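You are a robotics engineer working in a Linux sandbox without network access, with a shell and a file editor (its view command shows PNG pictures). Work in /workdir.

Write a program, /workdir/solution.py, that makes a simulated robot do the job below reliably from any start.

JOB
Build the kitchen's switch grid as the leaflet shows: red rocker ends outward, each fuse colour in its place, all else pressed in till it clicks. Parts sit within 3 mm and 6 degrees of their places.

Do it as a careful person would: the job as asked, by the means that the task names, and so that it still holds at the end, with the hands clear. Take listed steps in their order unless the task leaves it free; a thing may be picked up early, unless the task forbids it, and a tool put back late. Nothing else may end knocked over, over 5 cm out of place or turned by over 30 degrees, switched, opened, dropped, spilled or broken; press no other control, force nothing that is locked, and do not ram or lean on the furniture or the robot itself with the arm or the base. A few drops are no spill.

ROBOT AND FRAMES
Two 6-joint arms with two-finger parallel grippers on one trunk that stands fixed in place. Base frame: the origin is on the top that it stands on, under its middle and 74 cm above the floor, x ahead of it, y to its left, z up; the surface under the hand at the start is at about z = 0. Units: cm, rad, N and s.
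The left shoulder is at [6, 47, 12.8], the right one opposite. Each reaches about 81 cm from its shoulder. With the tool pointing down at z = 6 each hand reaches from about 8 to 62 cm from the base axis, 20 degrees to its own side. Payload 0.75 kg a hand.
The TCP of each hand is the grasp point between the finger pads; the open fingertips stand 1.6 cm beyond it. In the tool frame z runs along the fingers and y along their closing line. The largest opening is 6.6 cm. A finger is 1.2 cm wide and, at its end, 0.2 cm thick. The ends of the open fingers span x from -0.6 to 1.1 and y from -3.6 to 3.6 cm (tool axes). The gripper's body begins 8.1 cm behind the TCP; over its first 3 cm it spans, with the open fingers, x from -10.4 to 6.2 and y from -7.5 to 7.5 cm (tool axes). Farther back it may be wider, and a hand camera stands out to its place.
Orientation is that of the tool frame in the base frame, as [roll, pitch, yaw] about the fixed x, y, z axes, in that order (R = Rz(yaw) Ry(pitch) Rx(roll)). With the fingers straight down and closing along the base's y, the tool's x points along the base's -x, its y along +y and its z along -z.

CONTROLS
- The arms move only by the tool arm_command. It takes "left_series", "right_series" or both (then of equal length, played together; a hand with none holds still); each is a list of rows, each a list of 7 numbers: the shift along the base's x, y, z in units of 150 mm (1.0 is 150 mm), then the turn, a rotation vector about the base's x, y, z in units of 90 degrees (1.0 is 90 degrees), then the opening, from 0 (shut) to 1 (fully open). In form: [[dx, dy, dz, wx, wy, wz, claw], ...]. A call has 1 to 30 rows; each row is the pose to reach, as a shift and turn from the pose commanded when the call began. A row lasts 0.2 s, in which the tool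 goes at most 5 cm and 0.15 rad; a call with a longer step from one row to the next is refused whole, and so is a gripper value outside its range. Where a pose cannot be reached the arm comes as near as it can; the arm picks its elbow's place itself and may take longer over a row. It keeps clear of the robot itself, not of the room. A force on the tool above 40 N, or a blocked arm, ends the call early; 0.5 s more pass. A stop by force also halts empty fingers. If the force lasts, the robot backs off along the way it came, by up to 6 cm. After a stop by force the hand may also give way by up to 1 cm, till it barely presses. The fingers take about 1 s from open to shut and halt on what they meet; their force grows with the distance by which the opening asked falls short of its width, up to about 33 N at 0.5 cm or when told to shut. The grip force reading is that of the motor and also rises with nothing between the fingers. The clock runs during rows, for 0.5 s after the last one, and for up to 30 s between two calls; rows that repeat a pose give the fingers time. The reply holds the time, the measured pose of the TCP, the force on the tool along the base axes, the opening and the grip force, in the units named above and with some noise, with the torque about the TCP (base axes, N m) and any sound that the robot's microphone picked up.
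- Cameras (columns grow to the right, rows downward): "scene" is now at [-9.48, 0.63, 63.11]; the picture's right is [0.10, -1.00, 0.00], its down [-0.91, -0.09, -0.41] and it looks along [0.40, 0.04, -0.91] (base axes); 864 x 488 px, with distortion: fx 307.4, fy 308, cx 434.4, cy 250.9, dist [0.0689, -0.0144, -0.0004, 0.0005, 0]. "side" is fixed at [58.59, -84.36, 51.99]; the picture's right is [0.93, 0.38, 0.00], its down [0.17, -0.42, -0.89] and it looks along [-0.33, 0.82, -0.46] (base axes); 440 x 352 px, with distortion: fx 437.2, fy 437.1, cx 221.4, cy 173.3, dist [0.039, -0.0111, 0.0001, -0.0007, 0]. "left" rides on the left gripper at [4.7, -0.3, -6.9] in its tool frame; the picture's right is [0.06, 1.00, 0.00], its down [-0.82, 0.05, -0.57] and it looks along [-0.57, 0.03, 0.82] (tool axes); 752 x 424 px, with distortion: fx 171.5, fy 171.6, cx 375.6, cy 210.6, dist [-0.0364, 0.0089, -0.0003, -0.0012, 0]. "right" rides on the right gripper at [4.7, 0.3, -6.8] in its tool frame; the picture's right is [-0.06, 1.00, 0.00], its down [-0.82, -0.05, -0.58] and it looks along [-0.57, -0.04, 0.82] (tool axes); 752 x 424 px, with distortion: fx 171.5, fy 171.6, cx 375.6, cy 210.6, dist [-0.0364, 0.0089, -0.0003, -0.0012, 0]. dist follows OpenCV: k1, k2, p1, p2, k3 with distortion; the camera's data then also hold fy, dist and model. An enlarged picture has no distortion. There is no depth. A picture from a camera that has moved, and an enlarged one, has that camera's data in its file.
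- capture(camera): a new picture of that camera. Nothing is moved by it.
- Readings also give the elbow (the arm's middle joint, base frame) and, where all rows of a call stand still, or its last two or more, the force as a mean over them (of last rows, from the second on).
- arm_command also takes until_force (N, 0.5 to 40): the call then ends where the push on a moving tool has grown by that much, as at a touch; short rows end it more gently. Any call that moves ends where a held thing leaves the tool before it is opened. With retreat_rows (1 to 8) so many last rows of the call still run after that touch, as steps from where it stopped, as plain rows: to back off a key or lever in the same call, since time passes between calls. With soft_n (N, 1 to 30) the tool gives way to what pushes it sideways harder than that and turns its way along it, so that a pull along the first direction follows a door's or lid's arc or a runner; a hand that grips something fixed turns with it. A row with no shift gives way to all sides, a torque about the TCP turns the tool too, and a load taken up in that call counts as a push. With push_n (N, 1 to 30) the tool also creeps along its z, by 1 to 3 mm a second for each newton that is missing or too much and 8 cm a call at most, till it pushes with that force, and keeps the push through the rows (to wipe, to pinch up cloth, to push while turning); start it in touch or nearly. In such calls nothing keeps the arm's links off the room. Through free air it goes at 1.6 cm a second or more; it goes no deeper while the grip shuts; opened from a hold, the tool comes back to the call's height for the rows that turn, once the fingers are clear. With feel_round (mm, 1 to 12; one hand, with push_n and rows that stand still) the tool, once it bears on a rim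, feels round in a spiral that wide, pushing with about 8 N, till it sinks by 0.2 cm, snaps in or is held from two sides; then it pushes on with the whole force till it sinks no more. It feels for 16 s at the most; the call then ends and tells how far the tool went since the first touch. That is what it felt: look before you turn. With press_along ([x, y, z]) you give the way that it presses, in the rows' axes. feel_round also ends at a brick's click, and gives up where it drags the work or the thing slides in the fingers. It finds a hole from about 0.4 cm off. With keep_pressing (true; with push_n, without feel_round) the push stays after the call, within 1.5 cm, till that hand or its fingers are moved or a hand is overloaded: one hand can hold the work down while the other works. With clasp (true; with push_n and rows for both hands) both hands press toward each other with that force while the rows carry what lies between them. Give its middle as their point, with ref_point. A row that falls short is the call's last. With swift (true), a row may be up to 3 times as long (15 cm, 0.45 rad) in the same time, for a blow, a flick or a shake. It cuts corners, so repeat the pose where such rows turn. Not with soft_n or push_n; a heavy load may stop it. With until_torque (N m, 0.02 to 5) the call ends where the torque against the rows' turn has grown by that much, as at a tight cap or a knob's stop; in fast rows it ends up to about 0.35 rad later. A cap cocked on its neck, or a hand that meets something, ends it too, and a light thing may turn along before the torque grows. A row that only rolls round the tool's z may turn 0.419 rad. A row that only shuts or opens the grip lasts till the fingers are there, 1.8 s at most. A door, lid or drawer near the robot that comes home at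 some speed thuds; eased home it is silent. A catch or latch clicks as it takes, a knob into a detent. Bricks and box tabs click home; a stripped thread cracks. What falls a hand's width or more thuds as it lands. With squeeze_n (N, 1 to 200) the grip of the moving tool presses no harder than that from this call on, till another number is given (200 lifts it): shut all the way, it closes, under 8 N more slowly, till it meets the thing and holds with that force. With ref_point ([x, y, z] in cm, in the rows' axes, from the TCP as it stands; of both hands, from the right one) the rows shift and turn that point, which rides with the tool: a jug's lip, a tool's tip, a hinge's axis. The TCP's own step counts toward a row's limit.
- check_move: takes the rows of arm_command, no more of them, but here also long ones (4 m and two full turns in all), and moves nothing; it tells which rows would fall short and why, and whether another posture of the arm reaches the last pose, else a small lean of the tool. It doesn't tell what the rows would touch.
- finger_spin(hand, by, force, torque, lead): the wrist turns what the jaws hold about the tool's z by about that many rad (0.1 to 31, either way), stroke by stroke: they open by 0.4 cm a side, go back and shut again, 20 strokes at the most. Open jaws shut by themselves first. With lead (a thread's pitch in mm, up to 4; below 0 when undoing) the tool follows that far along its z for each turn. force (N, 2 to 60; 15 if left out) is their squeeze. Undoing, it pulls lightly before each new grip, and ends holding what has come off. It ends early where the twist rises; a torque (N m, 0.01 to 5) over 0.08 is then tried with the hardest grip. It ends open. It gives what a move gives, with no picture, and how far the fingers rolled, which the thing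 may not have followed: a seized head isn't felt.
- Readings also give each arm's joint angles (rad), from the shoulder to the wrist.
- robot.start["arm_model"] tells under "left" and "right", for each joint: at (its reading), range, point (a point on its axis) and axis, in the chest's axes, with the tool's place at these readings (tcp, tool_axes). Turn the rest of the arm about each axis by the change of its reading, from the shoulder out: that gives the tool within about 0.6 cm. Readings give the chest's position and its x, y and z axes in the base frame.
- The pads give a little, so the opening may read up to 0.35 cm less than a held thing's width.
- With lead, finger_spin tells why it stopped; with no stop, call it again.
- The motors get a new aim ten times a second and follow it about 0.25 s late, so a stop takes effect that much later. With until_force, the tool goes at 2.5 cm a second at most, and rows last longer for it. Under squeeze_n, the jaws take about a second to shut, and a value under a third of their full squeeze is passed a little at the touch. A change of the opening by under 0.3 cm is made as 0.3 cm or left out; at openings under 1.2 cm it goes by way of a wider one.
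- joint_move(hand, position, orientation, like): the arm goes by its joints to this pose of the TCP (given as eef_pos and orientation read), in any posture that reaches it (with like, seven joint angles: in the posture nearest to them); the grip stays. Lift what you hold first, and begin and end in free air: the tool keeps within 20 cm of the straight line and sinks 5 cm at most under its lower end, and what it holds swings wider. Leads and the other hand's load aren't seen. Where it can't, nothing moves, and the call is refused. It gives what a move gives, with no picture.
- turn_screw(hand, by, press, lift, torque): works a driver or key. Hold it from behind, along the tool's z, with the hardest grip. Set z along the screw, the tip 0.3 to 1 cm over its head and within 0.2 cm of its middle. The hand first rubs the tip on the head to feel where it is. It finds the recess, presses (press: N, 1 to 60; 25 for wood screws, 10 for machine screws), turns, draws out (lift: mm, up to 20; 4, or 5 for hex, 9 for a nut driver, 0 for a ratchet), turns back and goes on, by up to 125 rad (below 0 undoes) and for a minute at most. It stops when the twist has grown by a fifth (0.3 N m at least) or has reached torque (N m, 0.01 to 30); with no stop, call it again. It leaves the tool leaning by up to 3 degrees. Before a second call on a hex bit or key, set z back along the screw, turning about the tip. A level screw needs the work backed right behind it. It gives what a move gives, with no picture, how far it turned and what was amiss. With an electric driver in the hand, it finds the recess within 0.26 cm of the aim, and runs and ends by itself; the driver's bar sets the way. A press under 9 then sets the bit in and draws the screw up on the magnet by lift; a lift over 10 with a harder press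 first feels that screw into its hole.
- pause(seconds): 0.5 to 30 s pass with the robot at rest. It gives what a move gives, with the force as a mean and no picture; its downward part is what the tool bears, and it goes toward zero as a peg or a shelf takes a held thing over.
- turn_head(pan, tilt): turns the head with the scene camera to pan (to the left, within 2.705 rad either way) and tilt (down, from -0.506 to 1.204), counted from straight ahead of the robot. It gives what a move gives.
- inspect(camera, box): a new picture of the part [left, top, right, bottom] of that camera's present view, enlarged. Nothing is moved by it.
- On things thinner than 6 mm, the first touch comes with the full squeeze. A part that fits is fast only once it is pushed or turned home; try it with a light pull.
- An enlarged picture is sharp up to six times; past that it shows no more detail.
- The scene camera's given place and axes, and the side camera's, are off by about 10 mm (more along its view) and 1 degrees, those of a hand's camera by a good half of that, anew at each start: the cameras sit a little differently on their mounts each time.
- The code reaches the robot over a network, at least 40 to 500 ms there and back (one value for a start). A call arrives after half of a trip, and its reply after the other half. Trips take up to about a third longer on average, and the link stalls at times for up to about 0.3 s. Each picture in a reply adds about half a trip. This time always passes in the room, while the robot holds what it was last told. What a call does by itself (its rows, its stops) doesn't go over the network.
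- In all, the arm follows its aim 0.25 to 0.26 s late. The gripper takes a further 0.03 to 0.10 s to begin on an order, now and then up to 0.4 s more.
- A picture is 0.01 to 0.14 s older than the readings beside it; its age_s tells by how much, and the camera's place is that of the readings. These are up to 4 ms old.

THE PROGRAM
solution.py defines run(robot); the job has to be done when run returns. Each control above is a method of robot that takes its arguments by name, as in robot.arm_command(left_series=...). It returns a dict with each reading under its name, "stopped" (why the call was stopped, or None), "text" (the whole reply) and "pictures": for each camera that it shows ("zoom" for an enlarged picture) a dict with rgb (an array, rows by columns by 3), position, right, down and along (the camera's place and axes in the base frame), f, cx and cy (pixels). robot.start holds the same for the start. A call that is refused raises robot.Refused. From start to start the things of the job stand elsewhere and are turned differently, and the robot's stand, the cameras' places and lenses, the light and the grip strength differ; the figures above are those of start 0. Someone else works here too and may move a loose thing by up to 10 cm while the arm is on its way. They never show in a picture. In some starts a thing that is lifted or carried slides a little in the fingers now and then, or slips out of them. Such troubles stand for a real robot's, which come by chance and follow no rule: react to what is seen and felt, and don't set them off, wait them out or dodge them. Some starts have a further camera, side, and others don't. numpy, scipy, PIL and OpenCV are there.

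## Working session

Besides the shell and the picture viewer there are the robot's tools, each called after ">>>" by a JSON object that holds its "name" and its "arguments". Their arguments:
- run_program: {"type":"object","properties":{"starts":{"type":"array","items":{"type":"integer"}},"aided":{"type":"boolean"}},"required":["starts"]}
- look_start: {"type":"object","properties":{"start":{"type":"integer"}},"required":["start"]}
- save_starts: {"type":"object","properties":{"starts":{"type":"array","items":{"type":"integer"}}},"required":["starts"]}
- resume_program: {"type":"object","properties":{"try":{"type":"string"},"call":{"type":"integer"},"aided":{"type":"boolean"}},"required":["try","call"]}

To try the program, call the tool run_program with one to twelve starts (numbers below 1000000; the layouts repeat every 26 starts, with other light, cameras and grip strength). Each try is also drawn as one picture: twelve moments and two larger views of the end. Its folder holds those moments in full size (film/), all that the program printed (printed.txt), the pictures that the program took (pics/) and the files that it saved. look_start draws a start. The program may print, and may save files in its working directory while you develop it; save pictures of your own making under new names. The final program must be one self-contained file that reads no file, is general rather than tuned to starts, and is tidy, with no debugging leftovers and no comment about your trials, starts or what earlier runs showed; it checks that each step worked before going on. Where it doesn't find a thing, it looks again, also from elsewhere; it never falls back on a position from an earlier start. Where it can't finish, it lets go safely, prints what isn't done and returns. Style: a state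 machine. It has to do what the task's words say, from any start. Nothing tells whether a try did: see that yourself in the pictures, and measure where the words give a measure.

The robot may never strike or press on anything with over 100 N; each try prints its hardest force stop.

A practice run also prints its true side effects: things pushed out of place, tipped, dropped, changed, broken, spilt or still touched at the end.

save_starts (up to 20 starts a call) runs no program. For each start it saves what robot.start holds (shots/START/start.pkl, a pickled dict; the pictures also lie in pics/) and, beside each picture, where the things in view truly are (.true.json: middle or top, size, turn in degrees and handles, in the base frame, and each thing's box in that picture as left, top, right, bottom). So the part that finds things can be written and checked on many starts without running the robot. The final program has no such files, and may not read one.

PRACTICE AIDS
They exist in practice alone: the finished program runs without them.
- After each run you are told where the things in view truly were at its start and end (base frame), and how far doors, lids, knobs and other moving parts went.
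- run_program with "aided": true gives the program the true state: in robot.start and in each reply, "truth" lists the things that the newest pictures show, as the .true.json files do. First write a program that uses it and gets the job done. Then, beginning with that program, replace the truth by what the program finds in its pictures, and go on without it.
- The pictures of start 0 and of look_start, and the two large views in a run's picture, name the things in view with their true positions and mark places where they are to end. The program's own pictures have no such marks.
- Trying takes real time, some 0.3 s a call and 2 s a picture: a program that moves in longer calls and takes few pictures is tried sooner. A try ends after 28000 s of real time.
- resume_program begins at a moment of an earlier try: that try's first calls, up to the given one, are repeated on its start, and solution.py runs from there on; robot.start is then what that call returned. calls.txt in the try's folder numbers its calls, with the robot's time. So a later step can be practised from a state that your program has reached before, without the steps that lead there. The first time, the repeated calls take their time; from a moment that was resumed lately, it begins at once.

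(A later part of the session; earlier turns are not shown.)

```bash
cd /workdir; cat src/g_world.py
```

```text
# ---------------------------------------------------------------- what is known about the table

STEEP = 0.64    # the sine of the least angle from which a part's pose is seen well


class Relief:
    """The height of everything over the table, on a fine grid."""

    STEP, CORNER, SIZE = 0.125, np.array([-20.0, -80.0]), (800, 1280)

    def __init__(self, placed, under=0):
        self.heights = np.zeros(self.SIZE, np.float32)
        solids = [apply(T, solid.corners) for shape, T in placed for solid in shape.solids]
        for corners in sorted(solids, key=lambda c: c[:, 2].max()):
            cells = ((corners[:, :2] - self.CORNER) / self.STEP * 16).astype(np.int32)[:, ::-1].copy()
            cv2.fillConvexPoly(self.heights, cv2.convexHull(cells), float(corners[:, 2].max()), shift=4)
        self.heights = np.maximum(self.heights, under)
        self.grown = {0: self.heights}

    def at(self, points, margin=0):
        """The greatest height within a margin of the points, or for a negative margin the least."""
        if margin not in self.grown:
            width = 2 * int(round(abs(margin) / self.STEP)) + 1
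            kernel = cv2.getStructuringElement(cv2.MORPH_ELLIPSE if width < 16 else cv2.MORPH_RECT, (width, width))
            self.grown[margin] = (cv2.dilate if margin > 0 else cv2.erode)(self.heights, kernel)
        cells = np.clip(((points[..., :2] - self.CORNER) / self.STEP + 0.5).astype(int), 0, np.array(self.SIZE) - 1)
        return self.grown[margin][cells[..., 0], cells[..., 1]]


def resting_grommet(view, point, others, relief):
    """A grommet's outline hardly shows its lean, so each way in which it could rest there is tried."""
    flat = relief.at(point, 1.6) == relief.at(point, -1.6)
    leans = np.radians((48, 62, 90) if flat else (20, 42, 62, 80, 100, 130, 160))
    stances = [np.eye(3), rot(EX * np.pi), *(rot(EZ * k * np.pi / 7) @ rot(EY * angle) for angle in leans for k in range(14))]
    sightings = []
    for k, R in enumerate(stances):
        T = rested(Thing('grommet', pose(point - R @ SHAPES['grommet'].middle, R)), view.T[:3, 3], relief)
        give = 0.003 if k < 2 else 0.04 if flat else 0.1
        sightings.append(Sighting(view, 'grommet', T, others, 0.5, (0.6, 0.6, 0.01 if flat else 0.08, give, give, 0.15)))
    return max(sightings, key=lambda s: s.cover.gain + 0.03 * s.fit.support * s.fit.count + 0.15 * (lean(s.T) < 0.05))


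def alike(thing, T):
    """Of the poses in which a thing looks the same, the one that is turned most like T."""
    if thing.kind == 'grommet' and 0.15 < lean(thing.T) < 3.0:
        T = pose(R=np.array([np.cross(side := unit(np.cross(EZ, thing.T[:3, 2])), thing.T[:3, 2]), side, thing.T[:3, 2]]).T)
    ways = {'switch': 1, 'grommet': 180}.get(thing.kind, 2)
    return max((thing.T @ turn(EZ, 2 * np.pi * k / ways) for k in range(ways)), key=lambda U: (U[:3, :3] * T[:3, :3]).sum())


class World:
    """The things on the table, in the frame of the levelled scene camera."""

    # Height, middle of the search, and the turns that look different from afar.
    LARGE = {'housing': (0, (30, 0), (0, 90)), 'switch board': (0, (32, 27), (-106, -73)),
             'fuse board': (0, (32, -25), (-106, -73)), 'frame': (2.9, (36, 27), (0, 90)), 'plate': (2.7, (36, -25), (0, 90))}
    TILES = list(itertools.product((17.0, 41.0), (-34.0, 0.0, 34.0)))

    def __init__(self, robot, arms):
        self.robot, self.whole = robot, robot.start['pictures']['scene']
        self.cast = colour_cast(self.whole['rgb'])
        self.large, self.loose, self.steps = {}, [], leaflet()
        self.camera = self.barred = self.backdrop = None
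        self.stands, self.misses, self.fumbles = [], [], []
        self.robot_parts = [(ARM_BASE, pose((*arm.chain.shoulder[:2], 0))) for arm in arms] + [(MAST, np.eye(4))]

    @property
    def housing(self):
        return self.large['housing']

    def seats(self, filled):
        return [seat for step in self.steps for seat in step if seat.filled == filled]

    def open_seats(self):
        """The empty seats of the first step that is not finished."""
        return next(filter(None, ([seat for seat in step if not seat.filled] for step in self.steps)), [])

    def seated(self):
        return [Thing(seat.kind, self.housing.T @ seat.poses[0]) for seat in self.seats(True)]

    def landmarks(self):
        return [*self.large.values(), *self.seated()]

    def remove(self, thing):
        self.loose = [other for other in self.loose if other is not thing]
        self.large = {kind: other for kind, other in self.large.items() if other is not thing}

    def add(self, thing):
        if thing.kind in self.LARGE:
            self.large[thing.kind] = thing
        else:
            self.loose.append(thing)

    def candidates(self):
        """The parts that may go in next; if there is none, one that may have been taken for another kind."""
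        kinds = [seat.kind for seat in self.open_seats()]
        parts = [part for part in [*self.loose, *self.large.values()] if part.kind in kinds]
        if not parts:
            parts = [part for part in self.loose if part.kind in kin_of(kinds[0]) and not part.sure][-1:]
            for part in parts:
                part.kind = kinds[0]
        return sorted(parts, key=lambda part: lean(part.T) + 2 * self.missed(part))

    def missed(self, part):
        """How often a close look has not found a part at this one's place."""
        return sum(np.linalg.norm(middle - part.middle) < 1.5 for middle in self.misses)

    def on_housing(self, part):
        return np.abs(apply(inv(self.housing.T), part.middle)[:2]).max() < 7.5

    def shunned(self, tips):
        """For each tip pose a cost for being like one in which a move or a grip has failed."""
        cost = np.zeros(len(tips))
        for T in self.fumbles:
            near = np.linalg.norm(tips[:, :3, 3] - T[:3, 3], axis=1) < 3.5
            cost += near * np.maximum((tips[:, :3, :3] * T[:3, :3]).sum((1, 2)) - 2.85, 0) * 20
        return cost

    def relief(self, without=None):
        things = [thing for thing in [*self.landmarks(), *self.loose] if thing is not without]
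        return Relief(things + self.stands + self.robot_parts, self.backdrop)

    def scene_view(self, point=None, f=1150):
        direction = EZ if point is None else apply(inv(self.camera), point)
        picture = enlarge(self.robot, 'scene', self.whole, direction, f)
        if self.camera is None:
            self.camera = camera_pose(picture)
        return View(picture, self.camera, self.cast)

    def find_large(self, view, kind, others=()):
        """The best fit of a large thing near its usual place, turned the way that its key or windows show."""
        height, middle, turns = self.LARGE[kind]
        shape, fits = SHAPES[kind], []
        for guess in find_level_thing(view, [(shape, np.eye(4))], height, np.radians(np.arange(*turns, 4)), np.array(middle), 17)[:2]:
            for quarter in range(1 if 'board' in kind else 4):
                T = guess @ turn(EZ, quarter * np.pi / 2)
                spread = (2, 2, 0.3 if self.large else 2, 0.02, 0.02, 0.1)
                fit = Fit(view, [(shape, T)], T, others, (12, 8, 5, 3, 2, 2), spread, 600)
                cover = Cover(view, Thing(kind, fit.T), others, 110)
                fits.append((fit.support + 0.3 * (cover.share(GOLD) + cover.share(HOLE)), fit))
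        return max(fits, key=lambda entry: entry[0])[1]

    def level_camera(self, sightings):
        """Corrects the scene camera so that the large things, given as (thing, fit) pairs, lie level at their heights."""
        pivot = pose((30, 0, 0))
        information, pull = np.diag([1e6, 1e6, 0.3, 3e3, 3e3, 1e6]), np.zeros(6)
        for thing, fit in sightings:
            flat = level(*fit.T[:2, 3], self.LARGE[thing.kind][0], heading(fit.T))
            weight = np.linalg.inv(np.linalg.inv(fit.information + np.eye(6) * 1e-3)[2:5, 2:5] + np.diag([0.04, 0.003, 0.003]) ** 2)
            H = np.block([[np.eye(3), np.cross(np.eye(3), fit.T[:3, 3] - pivot[:3, 3]).T], [np.zeros((3, 3)), np.eye(3)]])[2:5]
            information, pull = information + H.T @ weight @ H, pull + H.T @ weight @ offset(flat, fit.T)[2:5]
        correction = nudged(pivot, np.linalg.solve(information, pull)) @ inv(pivot)
        self.camera = correction @ self.camera
        for thing, fit in sightings:
            thing.T = correction @ fit.T

    def lay_flat(self, view, thing):
        T = level(*thing.T[:2, 3], self.LARGE[thing.kind][0], heading(thing.T))
        others = [other for other in self.landmarks() if other is not thing]
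        fit = Fit(view, [(thing.shape, T)], T, others, (6, 4, 2, 2), (1, 1, 0.002, 1e-4, 1e-4, 0.1))
        thing.T = fit.T
        return fit.support

    def map_table(self):
        """Finds the boards, housing, frame and plate, and levels the scene camera by them."""
        self.camera, self.large = None, {}
        view = self.scene_view(f=640)
        for kind in self.LARGE:
            view.T = self.camera
            fit = self.find_large(view, kind, self.landmarks())
            if fit.support < 0.15:
                raise Trouble(f'the {kind} is not to be seen')
            self.large[kind] = Thing(kind, fit.T)
            if kind == 'housing':
                self.level_camera([(self.housing, fit)])
        groups = [('switch board', 'frame'), ('housing',), ('fuse board', 'plate')]
        views = [self.scene_view(self.large[group[0]].middle + (2, 0, 0), 1250) for group in groups]
        pairs = [(view, self.large[kind]) for view, group in zip(views, groups) for kind in group]
        for reaches in ((10, 6, 3, 2), (3, 2)):
            sightings = []
            for view, thing in pairs:
                view.T = self.camera
                others = [other for other in self.landmarks() if other is not thing]
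                sightings.append((thing, Fit(view, [thing], thing.T, others, reaches, (1, 1, 1, 0.02, 0.02, 0.05))))
            self.level_camera(sightings)
        for view, thing in pairs:
            view.T = self.camera
            support = self.lay_flat(view, thing)
            print(thing.kind, thing.T[:3, 3].round(2), np.degrees(heading(thing.T)).round(1), round(support, 2))  # dev
        self.stands = [(STAND, raised(self.large[kind].T, -self.LARGE[kind][0])) for kind in ('frame', 'plate')]

    def follow(self, thing):
        """Finds a large thing again, with all that is in it, near where it was; only the housing is sure to be level."""
        standing_level = thing is self.housing
        own = [(part.shape, inv(thing.T) @ part.T) for part in [thing, *(self.seated() if standing_level else [])]]
        others = [other for other in (self.large.values() if standing_level else self.landmarks()) if other is not thing]
        spread = (2, 2, 0.002, 1e-4, 1e-4, 0.1) if standing_level else (2, 2, 2, 0.15, 0.15, 0.1)
        view = self.scene_view(thing.middle, 1000)

        def fitted(T):
            return Fit(view, [(shape, T @ U) for shape, U in own], T, others, (14, 9, 5, 3, 2, 2), spread, 600)

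        def rating(fit):
            cover = Cover(view, Thing(thing.kind, fit.T), others, 110)
            return fit.support + 0.2 * (cover.share(GOLD) + cover.share(HOLE))

        fit = fitted(thing.T)
        if fit.support < 0.38:
            yaws = heading(thing.T) + np.radians(np.arange(-45, 46, 5))
            guesses = [T for height in ((0,) if standing_level else (2.0, 6.0))
                       for T in find_level_thing(view, own, height, yaws, thing.T[:2, 3], 13)[:3]]
            fit = max([fit, *map(fitted, guesses)], key=lambda f: f.support)
            if fit.support < 0.38 and not standing_level:
                leans = [np.r_[0, 0, 0, angle * rot(EZ * k * np.pi / 4) @ EX] for angle in (0.3, 0.6) for k in range(8)]
                fit = max([fit, *(fitted(nudged(T, step)) for T in guesses[::3] for step in leans)], key=lambda f: f.support)
            fit = max([fit, *(fitted(fit.T @ turn(EZ, k * np.pi / 2)) for k in (1, 2, 3))], key=rating)
        print('  follow', thing.kind, offset(fit.T, thing.T).round(2), round(fit.support, 2))  # dev
        dev_picture(view, [(shape, fit.T @ U) for shape, U in own], others, 'follow')  # dev
        distance, angle = gap(fit.T, thing.T)
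        if fit.support > 0.25 and (standing_level or distance + 7 * angle > 0.4):
            thing.T = fit.T
        return fit.support > 0.25

    def map_surroundings(self):
        """Bars what is not table top, and takes what is barred behind the boards as rising steeply."""
        view = self.scene_view(f=400)
        cells = np.stack(np.meshgrid(*(np.arange(n // 4) for n in Relief.SIZE), [0], indexing='ij'), -1)[:, :, 0]
        points = cells * 4 * Relief.STEP + (*Relief.CORNER, 0)
        pixels = view.pixels(points)
        tones = view.tones(view.colours(pixels))
        table = (cv2.blur(np.maximum(likeness(tones, MAT), likeness(tones, WOOD)), (3, 3)) > 0.4) & view.shows(pixels)
        table |= cv2.dilate(cv2.remap(view.painted(self.landmarks()), pixels.astype(np.float32), None, cv2.INTER_NEAREST), None) != MAT
        count, labels = cv2.connectedComponents(table.astype(np.uint8))
        table = labels == 1 + np.bincount(labels.ravel(), minlength=count)[1:].argmax()
        barred = cv2.morphologyEx((~table).astype(np.uint8), cv2.MORPH_OPEN, cv2.getStructuringElement(cv2.MORPH_ELLIPSE, (17, 17)))
        depth = cv2.distanceTransform(barred, cv2.DIST_L2, 3) * 4 * Relief.STEP
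        behind = barred * (points[..., 0] > 40) * (points[..., 1] > -24) * np.clip(2 * depth, 9, 30)
        self.barred, self.backdrop = (np.kron(grid, np.ones((4, 4))).astype(np.float32) for grid in (barred, behind))

    def parts_in(self, view, middle, half, hand=(), thorough=False):
        """Sightings of wanted parts within a rectangle of the table, each set down on what is under it."""
        families = [family for family, (kind, _) in FAMILIES.items() if self.wanted(kin_of(kind))]
        eye, others = view.T[:3, 3], [*self.landmarks(), *hand]
        relief, barred = Relief(self.landmarks()), Relief(self.robot_parts, self.barred)

        def on_table(points):
            return barred.at(points + (points - eye) * points[..., 2:] / (eye[2] - points[..., 2:]), 0.5) == 0

        axes = [np.arange(m - h, m + h, 0.33) for m, h in zip(middle, half)]
        points = np.stack(np.meshgrid(*axes, [0.0]), -1).reshape(-1, 3)
        points[:, 2] = relief.at(points) + 1.3
        sightings = [s for s in find_parts(view, families, points[on_table(points)], others, relief, thorough=thorough)
                     if on_table(s.middle) and not any(coincide(s, part) for part in self.seated())]
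        grommets = [resting_grommet(view, s.middle, others, relief) for s in distinct([s for s in sightings if s.kind == 'grommet'])]
        sightings = distinct(grommets + [s for s in sightings if s.kind != 'grommet'])
        for sighting in sightings:
            sighting.T = rested(sighting, eye, relief)
            sighting.T = alike(sighting, sighting.T)
        return sightings

    def wanted(self, kinds):
        return sum(seat.kind in kinds for seat in self.seats(False))

    def adopt(self, sightings):
        """Keeps the loose parts that are sure, and adds the best sightings, old or new, till each kin has as many as are wanted."""
        kept = [part for part in self.loose if part.sure or not isinstance(part, Sighting)]
        sightings = sightings + [part for part in self.loose if part not in kept]
        fresh = [s for s in distinct(sightings) if self.missed(s) < 3 and all(np.linalg.norm(s.middle - part.middle) > 1.2 for part in kept)]
        parts = kept + sorted(fresh, key=lambda s: self.missed(s) + 2 * s.cover.spill - s.quality - s.fit.support)
        self.loose = [part for kinds in KINS for part in [part for part in parts if part.kind in kinds][:self.wanted(kinds)]]
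        for s in self.loose:  # dev
            print('  %-10s' % s.kind, s.middle.round(1), 'tilt %3d' % np.degrees(lean(s.T)), 'q%.2f sup%.2f' % (s.quality, s.fit.support) if s in fresh else 'kept')  # dev

    def survey(self):
        """Finds anew the loose parts that are still wanted."""
        sightings = [s for middle in self.TILES for s in self.parts_in(self.scene_view((*middle, 1), 1350), middle, (13, 18))]
        self.loose = [part for part in self.loose if part.sure]
        self.adopt(sightings)

    def examine(self, view, part, hand):
        """Corrects a part's pose, and its kind, from a close view; tells whether it is there."""
        others = [*hand, *(thing for thing in [*self.landmarks(), *self.loose] if thing is not part)]
        if part.kind in self.LARGE:
            return examine_large(view, part, others)
        if part.measured and unit(view.T[:3, 3] - part.middle)[2] < STEEP:
            return glance(view, part, others)
        relief = Relief(self.landmarks())
        points = part.middle + np.array(list(itertools.product(*[np.arange(-2.5, 2.6, 0.33)] * 2, [0])))
        known = best_sighting(view, part.kind, [part.T], [], others, relief)
        best = max([known, *find_parts(view, [family_of(part.kind)], points, others, relief, 1, 4, True)], key=lambda s: s.score)
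        best = known if known.score > 0.95 * best.score else best
        best = resting_grommet(view, best.middle, others, relief) if part.kind == 'grommet' else best
        best = identified(view, best, others, part)
        resting = rested(best, view.T[:3, 3], relief)
        print('    examine', best.kind, 'q%.2f sup%.2f spill%.2f tilt %d' % (best.quality, best.fit.support, best.cover.spill, np.degrees(lean(best.T))), best.spread is ON_TABLE, 'rest %.2f' % gap(resting, best.T)[0], (offset(alike(best, part.T), part.T) * (10, 10, 10, 57, 57, 57)).round(1))  # dev
        dev_picture(view, [best], others, 'examine')  # dev
        if best.plausible:
            best.T = resting if -0.4 < resting[2, 3] - best.T[2, 3] < 1.2 else best.T
            part.kind, part.T, part.sure, part.measured = best.kind, alike(best, part.T), best.sure, True
        return best.plausible

    def orient(self, arm, view, things, play=np.zeros((6, 6))):
        """Improves an arm's calibration from some things in its camera's view, which may be off by a common nudge.

        play is that nudge's covariance. Returns the motion to where the things are seen, or None if they are not."""
        told = view.T = arm.calibration.tip(view.q) @ arm.mount
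        carry = np.block([[np.eye(3), np.cross(np.eye(3), told[:3, 3] - self.housing.middle).T], [np.zeros((3, 3)), np.eye(3)]])
        play = carry @ play @ carry.T
        doubt = arm.calibration.doubt(view.q, told[:3, 3]) + np.diag([0.05, 0.05, 0.05, 0.002, 0.002, 0.002]) ** 2
        blur, wide = (view.f * (np.trace(C[3:, 3:]) ** 0.5 + np.trace(C[:3, :3]) ** 0.5 / told[2, 3]) for C in (doubt, doubt + play))
        others = [*self.loose, *(thing for thing in self.landmarks() if not any(thing.kind == own.kind for own in things))]
        prior, chance, best = np.linalg.inv(9 * doubt + play), np.random.default_rng(0), None
        most = 2500 if play.any() and arm.held and arm.held.kind in self.LARGE else 500
        for attempt in range(16 if blur > 24 else 6 if play.any() else 3):
            view.T = nudged(told, chance.multivariate_normal(np.zeros(6), doubt + play) * (attempt > 0))
            hand = [(shape, view.T @ inv(arm.tip @ arm.mount) @ T) for shape, T in arm.in_view()]
            reach = int(np.clip(wide if attempt else blur, 7, 24))
            fit = Fit(view, things, view.T, others + hand, (reach, reach * 2 // 3, reach // 3 + 2, 3, 2, 2), prior, most)
            if best is None or fit.support > best[0].support:
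                best = fit, view.T @ inv(fit.T) @ view.T
            if fit.support > 0.4 or (fit.count < 25 and blur < 24):
                break
        fit, seen = best
        print('    orient', arm.hand, 'housing' if play.any() else '', 'blur %d tries %d sup %.2f n %d' % (blur, attempt, fit.support, fit.count), (offset(seen, told) * (10, 10, 10, 1e3, 1e3, 1e3)).round(1))  # dev
        view.T = told
        if fit.support < 0.25 or fit.count < (50 if play.any() else 80):
            return None
        arm.calibration.learn(view.q, arm.mount, seen, np.linalg.solve(np.eye(6) + fit.information @ play, fit.information))
        view.T = arm.calibration.tip(view.q) @ arm.mount
        return view.T @ inv(nudged(told, np.linalg.solve(fit.information + prior, fit.information @ offset(seen, told))))


def examine_large(view, part, others):
    """Fits the frame or the plate, also one window further to each side, where it would look much the same."""
    def fitted(T):
        return Fit(view, [(part.shape, T)], T, others, (16, 10, 6, 3, 2, 2), (0.5, 0.5, 0.3, 0.03, 0.03, 0.05))

    first = fitted(part.T)
    fits = [first, *(fitted(first.T @ pose(side * (COLUMNS[1] - COLUMNS[0]) * EX)) for side in (-1, 1))]
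    fit = max(fits, key=lambda f: f.support + Cover(view, Thing(part.kind, f.T), others, 60).share(part.shape.colours[0]))
    print('    examine', part.kind, 'sup', np.round([f.support for f in fits], 2), (offset(fit.T, part.T) * (10, 10, 10, 57, 57, 57)).round(1))  # dev
    dev_picture(view, [(part.shape, fit.T)], others, 'examine')  # dev
    if fit.support > 0.28:
        part.T = fit.T
    return fit.support > 0.28


def glance(view, part, others):
    """A flat view tells little of distance, so it only shifts a measured part across the line of sight."""
    axes = np.kron(np.eye(2), sight_axes(unit(part.middle - view.T[:3, 3])))
    sighting = Sighting(view, part.kind, part.T, others, 0.3, axes @ np.diag(np.power((0.15, 0.1, 0.02, 0.01, 0.01, 0.01), -2.0)) @ axes.T)
    print('    glance', part.kind, 'q%.2f sup%.2f' % (sighting.quality, sighting.fit.support), (offset(sighting.T, part.T) * (10, 10, 10, 57, 57, 57)).round(1))  # dev
    dev_picture(view, [sighting], others, 'glance')  # dev
    if sighting.plausible:
        part.T = sighting.T
    return sighting.quality > 0.3


def coincide(sighting, part):
    """Tells whether a sighting is only that of a part which is in its seat."""
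    aside = np.linalg.norm(np.cross(part.middle - sighting.middle, unit(part.middle - sighting.eye)))
    return sighting.kind in kin_of(part.kind) and aside < 1.0 and lean(sighting.T) < 0.5


def distinct(sightings):
    """The good sightings, without those that lie where a better one does."""
    kept = []
    for sighting in sorted(sightings, key=lambda s: -s.score):
        room = [(sighting.shape.radius + other.shape.radius) * 0.4
                - np.linalg.norm(np.cross(sighting.middle - other.middle, unit(other.middle - other.eye))) for other in kept]
        if sighting.plausible and max(room, default=-1) < 0:
            kept.append(sighting)
    return kept
```

```bash
cd /workdir; cat src/h_plan.py
```

```text
# ---------------------------------------------------------------- planning

DOWN = np.diag([-1.0, 1.0, -1.0])
HOVER = 2.8     # how far behind a grip the hand stops to look
OVERSHOOT = 0.12    # how much deeper than they are aimed the fingers tend to land
EASY = 3.0      # for a plan that costs less, no better one is sought


def pointing_down(x, y, z, yaw=0.0, slant=0.0):
    return pose((x, y, z), rot(EZ * yaw) @ rot(EY * slant) @ DOWN)


class Grip:
    """The pose of the finger tips in a part's frame; seats tells whether the part can be put in like this."""

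    def __init__(self, T, width, room, cost, seats, rough=False):
        self.T, self.width, self.opening = T, width, round(min(width + room, 6.6), 2)
        self.cost, self.seats, self.rough = cost, seats, rough

    def changed(self, T, seats):
        return Grip(T, self.width, self.opening - self.width, 0, self.seats and seats)


def fan(middle, line, width, room, widest, cost=0.0, depths=()):
    """Grips about one closing line: the y axis turned by a rotation vector. Without depths the tips stay over the middle, and the grips can seat the part."""
    grips = []
    for slant, flip in itertools.product(np.radians(np.arange(-widest, widest + 1, 7)), (0, np.pi)):
        R = rot(line) @ rot(EY * slant) @ DOWN @ rot(EZ * flip)
        if not depths:
            grips.append(Grip(pose(middle + R[:, 2] * (0.3, 0.3, 0) + EZ * 0.5 * abs(np.sin(slant)), R),
                              width, room, cost + 5 * slant ** 2 + 1.2 * abs(slant), True))
        grips += [Grip(pose(middle + depth * R[:, 2], R), width, room, cost + 2 * (depths[0] - depth), False) for depth in depths]
    return grips


@functools.lru_cache(maxsize=None)
def grips_for(kind):
    along, across, upright = 0 * EZ, EZ * np.pi / 2, EX * np.pi / 2
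    if kind in ('switch', 'holder'):
        bezel, height = (3.4, 3.8) if kind == 'switch' else (2.55, 3.58)
        return (fan((0, 0, 0.56), along, bezel, min(1.3, 4.4 - bezel), 35) + fan((0, 0, 0.12), along, 4.6, 1.3, 140, 0, (0.75, 0.4))
                + fan((0, 0, 0.75), along, bezel, 1.2, 63, 0.6, (0.25,)) + fan((0, 0, 0.12), across, 2.5, 1.3, 140, 0.5, (0.75,))
                + fan((0, 0, height / 2 - 2.4), upright, height, 1.3, 182, 0.5, (0.6, 0.2)))
    if kind in FUSES:
        return (fan((0, 0, 0.25), along, 2.0, 1.2, 35) + fan((0, 0, 0.25), across, 1.4, 1.1, 21, 0.4)
                + fan((0, 0, 0.5), along, 2.0, 1.2, 140, 0, (0.45, 0.3, 0.15)) + fan((0, 0, 0.5), across, 1.4, 1.2, 140, 0.3, (0.55, 0.3))
                + fan((0, 0, -0.8), upright, 3.6, 1.2, 182, 0.8, (0.35,)))
    if kind == 'grommet':
        lines = np.outer(np.arange(8) * np.pi / 8, EZ)
        return ([grip for line in lines for grip in fan((0, 0, 0.3), line, 2.6, 1.2, 14) + fan((0, 0, 0.45), line, 2.6, 1.2, 182, 0, (0.5, 0.25, 0.05))]
                + fan((0, 0, 0.15), upright, 1.5, 1.3, 182, 0.5, (0.5,)))
    if kind == 'frame':
        places = [((x, 0), along, 2.1) for x in COLUMNS]
        places += [((x, y), across, 3.3) for x in COLUMNS[1:3] for y in (-4.0, -2.2, 2.2, 4.0)]
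        return [grip for place, line, width in places for grip in fan((*place, -0.72), line, width, 1.3, 28, 0.15 * np.hypot(*place))]
    places = [((x, 2.3), across, 3.36) for x in COLUMNS[1:3]] + [((x, 2.3), across, 2.08) for x in (-6.36, 6.36)]
    places += [((x, 6.13), along, 2.54) for x in COLUMNS]
    return [grip for place, line, width in places for grip in fan((*place, -0.4), line, width, 1.2, 28, 0.15 * np.hypot(*place))]


def pinches(part):
    """Rough grips from about above, good only for taking a part out of a tight place."""
    corners, grips = apply(part.T, part.shape.corners), []
    lines = [np.arctan2(axis[1], axis[0]) for axis in part.T[:3, :3].T if abs(axis[2]) < 0.6]
    for line, askew, slant, roll, flip, depth in itertools.product(
            lines, (-0.25, 0, 0.25), (-0.6, -0.3, 0, 0.3, 0.6), (-0.25, 0, 0.25), (0, np.pi), (0.45, 0.1, -0.25)):
        R = rot(EZ * (line + askew - np.pi / 2)) @ rot(EY * slant) @ rot(EX * roll) @ DOWN @ rot(EZ * flip)
        span = (corners - part.middle) @ R[:, 1]
        T = pose(part.middle + R @ (0, (span.max() + span.min()) / 2, depth), R)
        cost = 3 * (abs(askew) + abs(roll) + 0.45 - depth) + abs(slant)
        grips.append(Grip(inv(part.T) @ T, round(np.ptp(span), 1), 0.8, cost, False, rough=True))
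    return grips


@functools.lru_cache(maxsize=None)
def finger_points(opening):
    points = []
    for side, back in itertools.product((-1, 1), (0, 0.35, 0.7, 1.2, 1.8, 2.6, 3.8, 5.2, 6.6)):
        xs = np.linspace(-0.5 - 0.372 * back, 0.5 + 0.19 * back + 0.5 * (back > 6), 3)
        points += [(x, side * (opening / 2 + y), -back) for x in xs for y in (0.107 * back, min(0.17 + 0.473 * back, 2.9))]
    return np.array(points)


# Points on the gripper's rail, its two cameras and the wrist, in the tip frame.
BODY = np.array([(x, y, -back) for x, backs, width in (
    (2.5, (9.2, 12.5), 7.7), (-2.5, (9.2, 12.5), 7.7), (4.9, (8.5,), 1), (6.0, (9.8,), 1), (-4.2, (9.8,), 2.4), (-7.3, (11.5,), 2.4),
    (-10.7, (10.6,), 2.4), (-11.6, (14.5,), 2.4), (4, (15, 18, 22), 3.5), (-4, (18, 22), 3.5))
    for back in backs for y in np.linspace(-width, width, 2 + int(width / 1.6))])
BARE = Relief([])


def headroom(relief, tips, points, margin):
    """For each tip pose: the least height of some points of the hand over what lies within a margin of them."""
    placed = points @ np.swapaxes(tips[..., :3, :3], -1, -2) + tips[..., None, :3, 3]
    return (placed[..., 2] - relief.at(placed, margin)).min(-1)


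def steepness(tips, distance=HOVER):
    """The sine of the angle from which the hand's camera sees a point that lies this far ahead of the tips."""
    return tips[..., 2, :3] @ unit(np.array([4.35, 0, -8.5 - distance]))


def awkwardness(arm, relief, tips, opening, lift, daring=0.0):
    """A cost for each tip pose: infinite where the hand cannot be there or that much higher."""
    cost = np.full(len(tips), np.inf)
    k = np.flatnonzero(arm.can_reach(tips) & arm.can_reach(raised(tips, lift)) & (tips[:, 2, 2] < -0.42))
    k = k[headroom(relief, tips[k], BODY, 1.5 - daring) > 0.9 - daring]
    k = k[headroom(relief, tips[k], finger_points(opening), 0.125 - daring / 4) > 0.02 - daring / 4]
    good = tips[k]
    cost[k] = (0.8 * (headroom(relief, good, finger_points(opening), 0.5) < 0)
               + 0.6 * np.clip(2.5 - headroom(relief, good, BODY, 2.0), 0, 2)
               + 0.4 * ~arm.can_reach(raised(good, lift), 0.08) + 0.3 * ~arm.can_reach(raised(good, lift), 0.2)
               + 0.03 * arm.calibration.rough_angles(good)[:, 5] ** 2 + 0.5 * (1 + good[:, 2, 2]) + np.abs(good[:, 2, 1]))
    return cost


class Plan:
    """An arm takes a part with a grip, and brings it to a seat or else sets it down; goal is the part's pose there."""

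    def __init__(self, cost, arm, part, grip, goal, seat=None):
        self.cost, self.arm, self.part, self.grip, self.goal, self.seat = cost, arm, part, grip, goal, seat


def cheapest(plans):
    return min(filter(None, plans), key=lambda plan: plan.cost, default=None)


class Planner:
    """Finds the easiest way to get a part into a seat, or nearer to that; daring narrows the margins."""

    def __init__(self, world, arms, part, daring=0.0):
        self.world, self.arms, self.part, self.daring = world, arms, part, daring
        self.relief = world.relief(part)
        self.seatings = sorted((way for arm in arms for way in self.ways_in(arm, grips_for(part.kind))), key=lambda plan: plan.cost)

    def burden(self, arm, tips, opening, lift):
        return awkwardness(arm, self.relief, tips, opening, lift, self.daring) + self.world.shunned(tips)

    def costs(self, arm, grips, T, picking):
        """The cost of each grip on the part at this pose, as it is taken there or let go."""
        cost = np.zeros(len(grips))
        for opening in {grip.opening for grip in grips}:
            k = [k for k, grip in enumerate(grips) if grip.opening == opening]
            tips = T @ np.array([grips[j].T for j in k])
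            cost[k] = self.burden(arm, tips, opening if picking else grips[k[0]].width + 0.5, 4.0)
            if picking:
                hovers = backed(tips, HOVER)
                clear = (arm.can_reach(hovers, -0.03) & (headroom(self.relief, hovers, BODY, 1.0) > 0.5)
                         & (headroom(self.relief, hovers, finger_points(opening), 0.5 - self.daring / 2) > 0.3)
                         & (headroom(self.relief, backed(tips, HOVER / 2), finger_points(opening), 0) > 0))
                cost[k] += np.where(clear, 2.5 * np.maximum(STEEP + 0.1 - steepness(tips), 0), np.inf)
        return cost

    def pickings(self, grips, hovering):
        """The cost of each pair of arm and grip that can take the part where it is."""
        costs = {(arm, grip): cost for arm in self.arms
                 for grip, cost in zip(grips, self.costs(arm, grips, self.part.T, True)) if cost < np.inf}
        for arm, grip in costs if hovering else ():
            costs[arm, grip] += 0 if arm is hovering and hovers_at(arm, self.part.T @ grip.T) else 1
        return costs

    def ways_in(self, arm, grips):
        grips, ways = [grip for grip in grips if grip.seats], []
        for seat in self.world.seats(False):
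            short = seat.depth + 0.3 if seat.kind == 'plate' else 0.05
            for T in self.world.housing.T @ seat.poses if seat.kind == self.part.kind else ():
                costs = zip(grips, self.costs(arm, grips, raised(T, short), False))
                ways += [Plan(cost + grip.cost, arm, self.part, grip, T, seat) for grip, cost in costs if cost < np.inf]
        return ways

    def direct(self, pickings, seatings):
        due = self.world.open_seats()
        return cheapest(Plan(way.cost + pickings[way.arm, way.grip], way.arm, self.part, way.grip, way.goal, way.seat)
                        for way in seatings if (way.arm, way.grip) in pickings and way.seat in due)

    def spots(self):
        """Level, roomy places on the table, with a cost for each."""
        points = np.array(list(itertools.product(np.arange(11, 46, 2.0), np.arange(-42, 43, 2.0), [0.0])))
        points[:, 2] = self.relief.at(points)
        room = 2.8 if family_of(self.part.kind) == 'module' else 2.0
        flat = (self.relief.at(points, room) - self.relief.at(points, -room) < 0.05) & (points[:, 2] < BOARD_TOP + 0.05)
        flat &= (self.relief.at(points, room + 1.0) < points[:, 2] + 1.3) & (Relief([], self.world.barred).at(points, 4) == 0)
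        points = points[flat]
        crowded = sum(self.relief.at(points, room + more) > points[:, 2] + 1.3 for more in (3, 6))
        return points, 0.4 * crowded + 0.01 * np.linalg.norm(points - self.part.middle, axis=1)

    def stance(self, R):
        """The part's pose on a level top at the origin."""
        return pose((0, 0, -(self.part.shape.corners @ R[2]).min()), R)

    def strain(self, R, grips):
        """A cost for each grip on the part in a stance: infinite where the hand would meet the table."""
        tips = self.stance(R) @ np.array([grip.T for grip in grips]).reshape(-1, 4, 4)
        fingers = [headroom(BARE, tip, finger_points(grip.opening), 0) for tip, grip in zip(tips, grips)]
        clear = (np.abs(tips[:, 2, 1]) < 0.4) & (headroom(BARE, tips, BODY, 0) > 0.95 - self.daring) & (np.array(fingers) > 0.05)
        return np.where(clear, 0.5 * (1 + tips[:, 2, 2]) + 2 * np.abs(tips[:, 2, 1]), np.inf)

    def setting_down(self, pickings, turns, penalty):
        """The easiest way to put the part elsewhere in one of some stances, such that the work can go on from there."""
        options = sorted(((grip.cost + grip.seats + cost + strain, k, arm, grip) for k, R in enumerate(turns)
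                          for ((arm, grip), cost), strain in zip(pickings.items(), self.strain(R, [grip for _, grip in pickings]))
                          if strain < np.inf), key=lambda option: option[0])
        places, best = functools.lru_cache(lambda k: self.places(turns[k])), None
        for cost, k, arm, grip in options[:24]:
            if best is None or penalty + cost + places(k)[1].min(initial=np.inf) < best.cost:
                goals, later = places(k)
                total = penalty + cost + later + self.burden(arm, goals @ grip.T, grip.opening, 5.0)
                if total.min(initial=np.inf) < (np.inf if best is None else best.cost):
                    best = Plan(total.min(), arm, self.part, grip, goals[total.argmin()])
        return best

    def places(self, R):
        """Poses of the part in a stance on the table, and the cost of going on from each."""
        points, spot_cost = self.spots()
        goals = poses(points[:, None], spin(2, np.arange(18) * np.pi / 9)).reshape(-1, 4, 4) @ self.stance(R)
        later = [cost + self.burden(arm, goals @ grip.T, grip.opening, 5.0) for cost, arm, grip in self.sequels(R)]
        cost = np.repeat(spot_cost, 18) + np.min(later, 0, initial=np.inf)
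        return goals[cost < np.inf], cost[cost < np.inf]

    def sequels(self, R):
        """A few ways to take the part from a stance and seat it or turn it further up, as (cost, arm, grip)."""
        if R[2, 2] > 0.99:
            costs = {(way.arm, way.grip): way.cost for way in self.seatings[::-1]}
            return sorted(((cost, *pair) for pair, cost in costs.items()), key=lambda way: way[0])[:6]
        grips = grips_for(self.part.kind)
        costs = self.strain(R, grips) + np.min([self.strain(S, grips) for S in self.righted(R)[:2]], 0) + [grip.cost for grip in grips]
        return [(costs[k] + way.cost, arm, grips[k]) for way in self.seatings[:1] for k in np.argsort(costs)[:2] for arm in self.arms]

    def righted(self, R):
        """The stances that come next on the way to standing upright."""
        spins = (0, 8, *range(1, 8), *range(9, 16)) if self.part.kind == 'grommet' else (0, 8)
        return [np.eye(3)] if R[2, 2] > -0.15 else [rot(EY * np.pi / 2) @ rot(EZ * k * np.pi / 8) for k in spins]

    def detour(self, pickings, plan):
        """Where that is easier than the plan, stands the part up, lays it on its side or only takes it out into the open."""
        T = self.part.T
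        for turns, penalty in (([np.eye(3)], 2), (self.righted(T), 6), ([toppled(self.part.kind, T)], 9)):
            if not plan or plan.cost > penalty + 1:
                plan = cheapest([plan, self.setting_down(pickings, turns, penalty)])
        return plan

    def best(self, hovering=None):
        """hovering is the arm that is over the part already, if one is."""
        pickings = self.pickings(grips_for(self.part.kind), hovering)
        plan = self.direct(pickings, self.seatings)
        if self.part.kind in World.LARGE:
            return plan
        plan = self.detour(pickings, plan)
        if not plan or plan.cost > 13:
            pinchings = self.pickings(pinches(self.part), hovering)
            plan = cheapest([plan, self.setting_down(pinchings, [toppled(self.part.kind, self.part.T)], 11)])
        return plan

    def onward(self, arm, grip):
        """The way on for the part, which the arm holds like this."""
        pickings = {(arm, grip): 0.0}
        plan = self.direct(pickings, self.ways_in(arm, [grip]))
        return plan if plan or self.part.kind in World.LARGE else self.detour(pickings, None)


def hovers_at(arm, goal):
    distance, angle = gap(arm.tip, backed(goal, HOVER))
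    return distance < 1.6 and angle < 0.3


def easiest(arms, relief, point, distance, yaws, opening):
    """An arm and a pose of its tips that points at a point from this distance and from about above; the first yaws are liked best."""
    turns = np.array([rot(EZ * yaw) @ rot(EY * slant) @ DOWN for yaw in yaws for slant in (0, -0.2, 0.2, -0.4, 0.4, -0.6, 0.6)])
    tips = backed(poses(point, turns), distance)
    liking = 2 * np.abs(tips[:, 2, 0]) + 8 * np.maximum(STEEP + 0.15 - steepness(tips, distance), 0) + 0.02 * np.arange(len(tips))
    costs = np.array([awkwardness(arm, relief, raised(tips, 0.9), opening, 2.0, 0.5) + liking for arm in arms])
    if costs.min() == np.inf:
        return None, None
    row, column = np.unravel_index(costs.argmin(), costs.shape)
    return arms[row], tips[column]


def hand_points(arm):
    """Points on the hand and on what it holds."""
    held = [] if arm.held is None else [apply(arm.held.T, arm.held.shape.edges[0][::5])]
    return np.vstack([finger_points(round(arm.width, 1))[::2], BODY, *held])


def beside(arm, relief, T):
    """A pose of the tips to one side of this one, from which the camera sees past a large thing in the hand."""
    shifts = [(*(T[:2, :2] @ rot(EZ * angle)[:2, 1] * 11), 0.6) for angle in (0, np.pi, 0.6, -0.6, np.pi + 0.6, np.pi - 0.6)]
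    tips = poses(T[:3, 3] + shifts, T[:3, :3])
    free = 3 * (headroom(relief, tips, hand_points(arm), 2.5) > 1) + 3 * arm.can_reach(tips) + 0.5 * arm.can_reach(tips, 0.1)
    return tips[np.argmax(free - 0.1 * np.linalg.norm(tips[:, :2, 3] - (T @ arm.held.T)[:2, 3], axis=1))]


def climb(arm, T, height):
    """Tip poses that lead up from a pose to a height: straight up, and aside only where the joints demand it."""
    if height < T[2, 3] + 0.3:
        return []
    steps = np.array([raised(T, rise) for rise in np.linspace(0.3, height - T[2, 3], 30)])
    straight = list(steps[np.logical_and.accumulate(arm.can_reach(steps, -0.04))][-1:])
    if straight and straight[0][2, 3] > height - 0.01:
        return straight
    outward = unit((T[:3, 3] - arm.chain.shoulder) * (1, 1, 0))
    options = poses(steps[-1, :3, 3] + np.outer(sorted(np.arange(-12, 12.1, 0.5), key=abs), outward), T[:3, :3])
    return straight + list(options[arm.can_reach(options, -0.03)][:1])


def way_to(arm, relief, goal):
    """Tip poses that lead from where the arm is to the goal, high enough over everything."""
    start, points = arm.tip, hand_points(arm)
    for margin, detour, height in itertools.product((1.5, 0.5), ([], [pointing_down(27, 22 * arm.side, 22)]), range(4, 23, 2)):
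        up, down = [start, *climb(arm, start, height)], [goal, *climb(arm, goal, height)]
        q = arm.calibration.rough_angles(np.array([up[-1], *detour, down[-1]]))
        tips = np.array([arm.calibration.tip(angles) for a, b in zip(q, q[1:]) for angles in np.linspace(a, b, 30)])
        if headroom(relief, tips, points, margin).min() > 1.7:
            return [*up[1:], *detour, *down[::-1]]
    return [*climb(arm, start, 16), *climb(arm, goal, 16)[::-1], goal]
```

```bash
cd /workdir; sed -n 1,260p src/i_job.py
```

```text
# ---------------------------------------------------------------- the job

HOUSING_PLAY = np.diag([0.3, 0.3, 0.02, 0.002, 0.002, 0.02]) ** 2
IN_FINGERS = np.array([0.2, 0.07, 0.2, 0.02, 0.04, 0.02])     # how far a part may sit from where it was gripped
SLIDES = [*(pose(way * axis) for axis in (EX, EZ) for way in (-0.35, 0.35)), *(turn(EY, angle) for angle in (-0.35, -0.15, 0.15, 0.35))]
DITHER = 0.12 * np.array([0 * EX, 0 * EX, 0 * EX, EX, EY, -EX, -EY])


class Job:
    """A state machine: each state is a method that does one step, checks it and returns the next state."""

    def __init__(self, robot):
        self.robot = robot
        self.arms = [Arm(robot, hand) for hand in ('left', 'right')]
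        self.world = World(robot, self.arms)
        self.plan = self.lost_at = self.gripped = None
        self.after_trouble, self.visits = self.begin, collections.Counter()

    def step(self, state):
        """Runs a state and returns the next one, or None where too many have passed without a part going home."""
        self.visits[state.__name__] += 1
        if sum(self.visits.values()) > 200 or self.visits[self.after_trouble.__name__] > 12:
            return None
        try:
            return state()
        except Exception as trouble:
            print(f'{state.__name__}: {trouble}')
            dev_trouble(trouble)  # dev
            return self.after_trouble

    # ------------------------------------------------------------ helpers

    @property
    def arm(self):
        return self.plan.arm

    def tip_for(self, height=0.0):
        """The pose of the tips that has the held part this high over its goal."""
        return raised(self.plan.goal, height) @ inv(self.arm.held.T)

    def place_of_foot(self):
        """How far the held part's foot is from where it is to end."""
        foot = (0, 0, self.arm.held.shape.low[2])
        return apply(self.arm.tip @ self.arm.held.T, foot) - apply(self.plan.goal, foot)

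    def travel(self, arm, goal, opening=None):
        for other in self.arms:
            if other is not arm:
                self.park(other)
        way = way_to(arm, self.world.relief(), goal)
        if opening is not None:
            arm.claw = min(opening / arm.FULL_OPENING, 1.0)
        try:
            arm.move(*way, pace=arm.FAST)
        except Trouble:
            self.world.fumbles.append(goal)
            raise

    def park(self, arm):
        rest = pointing_down(24, 45 * arm.side, 24)
        if gap(arm.tip, rest)[0] > 4:
            arm.move(*(way_to(arm, self.world.relief(), rest) if self.world.stands else [rest]), pace=arm.FAST)

    def look(self, arm, point, zoom=1.8):
        view = arm.look(apply(inv(arm.tip), point), zoom)
        self.world.orient(arm, view, self.world.landmarks())
        return view

    def still_holds(self):
        """Tells whether the part is between the fingers, and notes where it fell if not."""
        arm, held = self.arm, self.arm.held
        if arm.width < 0.6:
            arm.held, self.lost_at = None, arm.tip[:3, 3] * (1, 1, 0)
            if held.kind in World.LARGE:
                T = arm.tip @ held.T
                self.world.add(Thing(held.kind, level(*T[:2, 3], 2.5, heading(T))))
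        return arm.held is not None

    def check_hold(self, view):
        """Measures how the part sits in the fingers, and tells whether that is as planned."""
        arm, held, grip = self.arm, self.arm.held, self.plan.grip
        if not self.still_holds():
            raise Trouble(f'the {held.kind} has slipped out')
        others = [arm.in_view()[0], *self.world.landmarks(), *self.world.loose]
        axes = np.kron(np.eye(2), arm.tip[:3, :3])
        give = axes @ np.diag(IN_FINGERS ** -2) @ axes.T

        def fitted(T):
            return Fit(view, [(held.shape, arm.tip @ T)], arm.tip @ T, others, (9, 6, 3, 2), give, 500)

        fit = fitted(self.gripped)
        first = fit.support  # dev
        if fit.support < 0.45 or gap(fit.T, arm.tip @ self.gripped)[1] > 0.04:
            slid = max((fitted(slide @ self.gripped) for slide in SLIDES), key=lambda f: f.support)
            if slid.support > 1.2 * fit.support + 0.05:
                fit = fitted(inv(arm.tip) @ slid.T)
                self.gripped = inv(arm.tip) @ fit.T
        print('    hold sup %.2f (%.2f) n %d' % (fit.support, first, fit.count), (offset(inv(arm.tip) @ fit.T, held.T) * (10, 10, 10, 57, 57, 57)).round(1))  # dev
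        dev_picture(view, [(held.shape, fit.T), *self.world.landmarks()], others[:1], 'hold')  # dev
        seen = fit.support > (0.1 if held.kind in FUSES else 0.19)
        if seen:
            arm.held = Thing(held.kind, inv(arm.tip) @ fit.T, held.sure)
        if seen and len(kin_of(held.kind)) > 1 and not held.sure:
            known = identified(view, Sighting(view, held.kind, fit.T, others, 0.2, 4 * give), others, Thing(held.kind, fit.T))
            if known.kind != held.kind or gap(known.T, fit.T)[1] > 1:
                self.gripped = inv(arm.tip) @ known.T
                arm.held = Thing(known.kind, self.gripped)
            arm.held.sure = known.sure
        distance, angle = gap(inv(arm.held.T), grip.T)
        if seen and arm.held.kind == held.kind and distance < 0.55 and angle < 0.2:
            return True
        self.plan.grip = grip.changed(inv(arm.held.T), seen and inv(arm.held.T)[2, 2] < -0.75)
        return False

    def sight_seat(self, view):
        """Corrects the goal by the housing as this view shows it, and tells whether it does."""
        world, plan = self.world, self.plan
        if plan.seat.kind == 'plate' and self.arm.held:
            view.white = SHADED
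        elif plan.seat.kind in World.LARGE:
            world.orient(self.arm, view, [thing for thing in world.large.values() if thing is not world.housing])
        motion = world.orient(self.arm, view, [world.housing, *world.seated()], HOUSING_PLAY)
        if motion is not None:
            T = motion @ world.housing.T
            print('    housing', (offset(T, world.housing.T) * (10, 10, 10, 57, 57, 57)).round(1))  # dev
            plan.goal, world.housing.T = plan.seat.nearest(T, plan.goal), level(*T[:2, 3], 0, heading(T))
        return motion is not None

    def seat_view(self, height):
        """A view of the point this high over the goal, wide enough to show the housing too."""
        point, kind = apply(inv(self.arm.tip), raised(self.plan.goal, height)[:3, 3]), self.plan.seat.kind
        return self.arm.look(point, 1.3 if kind in ('grommet', *World.LARGE) else 1.8)

    def peck(self, shift):
        """Lowers the part lightly onto its seat, and tells whether it enters."""
        arm, seat = self.arm, self.plan.seat
        for deeper in (0.5, 0.95):
            arm.move(shifted(self.tip_for(seat.depth - deeper), shift), force=-2.0 * EZ, pace=arm.SLOW)
            *aside, height = self.place_of_foot()
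            print('    peck', deeper, (self.place_of_foot() * 10 - (0, 0, 10 * seat.depth)).round(1), arm.force)  # dev
            if height < max(seat.depth - 0.5, seat.depth / 2):
                return True
            if arm.force[2] > 6 and np.hypot(*aside) > 0.12:
                break
        return False

    def push(self, goal, most):
        """Pushes straight down at a pose of the tips, harder and harder, till something clicks or goes amiss."""
        arm, force, more = self.arm, 0.0, 7.0
        with contextlib.suppress(Trouble):
            while not arm.clicked and more > 1.5 and force < most:
                force += more
                arm.move(goal, force=-force * EZ, pace=arm.SLOW)
                print('    push %d' % force, (offset(arm.tip, goal) * (10, 10, 10, 57, 57, 57)).round(1), arm.force, arm.width)  # dev
                *aside, height = offset(arm.tip, goal)[:3]
                if np.hypot(*aside) > 0.45 or not -0.5 < height < self.plan.seat.play + (0.3 if force > 10 else 0.7):
                    break
                more = min(7.0, (most - np.linalg.norm(arm.force)) / 1.4)

    def let_go(self):
        """Opens the fingers as wide as there is room for, and draws them out."""
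        arm, held = self.arm, self.arm.held
        relief = self.world.relief()
        if held.kind in World.LARGE:
            relief = Relief([(held.shape, arm.tip @ held.T)], relief.heights)
        openings = [round(min(arm.width + room, 6.6), 1) for room in (2.4, 1.6, 1.1, 0.7)]
        free = [opening for opening in openings if headroom(relief, arm.tip, finger_points(opening), 0.125) > -0.05]
        arm.held = None
        arm.move(arm.tip, arm.tip, (free + openings[-1:])[0], raised(backed(arm.tip, 1.0), 2.2), touching=True)

    def lower(self):
        """Brings the held part down to its goal on the table, and leaves it there."""
        plan, arm = self.plan, self.arm
        arm.move(self.tip_for(0.6))
        arm.move(self.tip_for(), force=-1.5 * EZ, pace=arm.SLOW)
        print('    down', (offset(arm.tip, self.tip_for()) * (10, 10, 10, 57, 57, 57)).round(1), arm.force)  # dev
        part = Thing(arm.held.kind, pose((*(arm.tip @ arm.held.T)[:2, 3], plan.goal[2, 3]), plan.goal[:3, :3]), arm.held.sure)
        try:
            self.let_go()
        finally:
            self.world.add(part)

    def fill_seat(self):
        self.plan.seat.filled = True
        self.visits.clear()
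        return self.choose

    # ------------------------------------------------------------ states: getting ready

    def begin(self):
        """Clears the view and maps the table; each new try is made with the head turned otherwise."""
        for arm in self.arms:
            self.park(arm)
        self.robot.turn_head(pan=0.08 * (self.visits['begin'] // 2) * (-1) ** self.visits['begin'], tilt=1.0)
        self.world.map_table()
        self.world.map_surroundings()
        self.world.survey()
        self.after_trouble = self.calibrate
        return self.calibrate

    def calibrate(self):
        """Measures, from a few poses over the table, where each hand's camera and fingers truly are."""
        for arm in self.arms[::-1]:
            views, shift = [], 2.0 * (self.visits['calibrate'] - 1)
            for x, y, yaw, slant in ((26, 27, -0.3, 0), (24, 20, -1.8, 0.35), (24, 22, 0.7, -0.45), (21, 14, -0.6, 0)):
                self.travel(arm, pointing_down(x, (y + shift) * arm.side, 15, yaw * arm.side, slant), arm.FULL_OPENING)
                views.append(arm.look((0, 0, 4), 1.5))
            arm.find_fingers(views)
            oriented = 0
            for view in views:
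                arm.calibration.travelled(1.5)
                oriented += self.world.orient(arm, view, self.world.landmarks()) is not None
            if oriented < 2:
                raise Trouble(f'the {arm.hand} camera does not show the boards')
        self.after_trouble = self.recover
        return self.choose

    # ------------------------------------------------------------ states: fetching a part

    def choose(self):
        """Picks the part to go on with, first one that lies on the housing, and plans its way."""
        if not self.world.open_seats():
            return None
        parts = self.world.candidates()
        if not parts:
            return self.search
        for group, daring in itertools.product((list(filter(self.world.on_housing, parts)), parts), (0.0, 0.5, 1.0)):
            self.plan = None
            for part in group:
                if not self.plan or self.plan.cost > EASY:
                    self.plan = cheapest([self.plan, Planner(self.world, self.arms, part, daring).best()])
            if self.plan:
                return self.approach
        return self.look_closer

    def look_closer(self):
        """Looks at a part from above, where it cannot be taken as it was seen from afar or is to be taken from the side."""
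        plan, parts = self.plan, self.world.candidates()
        if plan:
            part, arms, yaw = plan.part, [plan.arm], heading(plan.part.T @ plan.grip.T @ pose(R=DOWN))
        else:
            part, arms, yaw = parts[self.visits['look_closer'] % len(parts)], self.arms, self.visits['look_closer']
        yaws = yaw + self.world.missed(part) + np.array([0, 0.7, -0.7, 1.5, -1.5, 3])
        arm, tip = easiest(arms, self.world.relief(), part.middle, 5, yaws, 6.6)
        if arm:
            self.travel(arm, tip, 6.6)
            self.examine(arm, part)
        part.measured = True
        return self.rethink(part, None) if plan else self.choose

    def examine(self, arm, part):
        if not self.world.examine(self.look(arm, part.middle, 1.3 if part.kind in World.LARGE else 1.8), part, arm.in_view()):
            self.world.misses.append(part.middle)
            part.sure = part.measured = False
            raise Trouble(f'the {part.kind} is not where it was')

    def rethink(self, part, hovering):
        """Plans anew for a part that has been looked at, and returns the state to go on with."""
```

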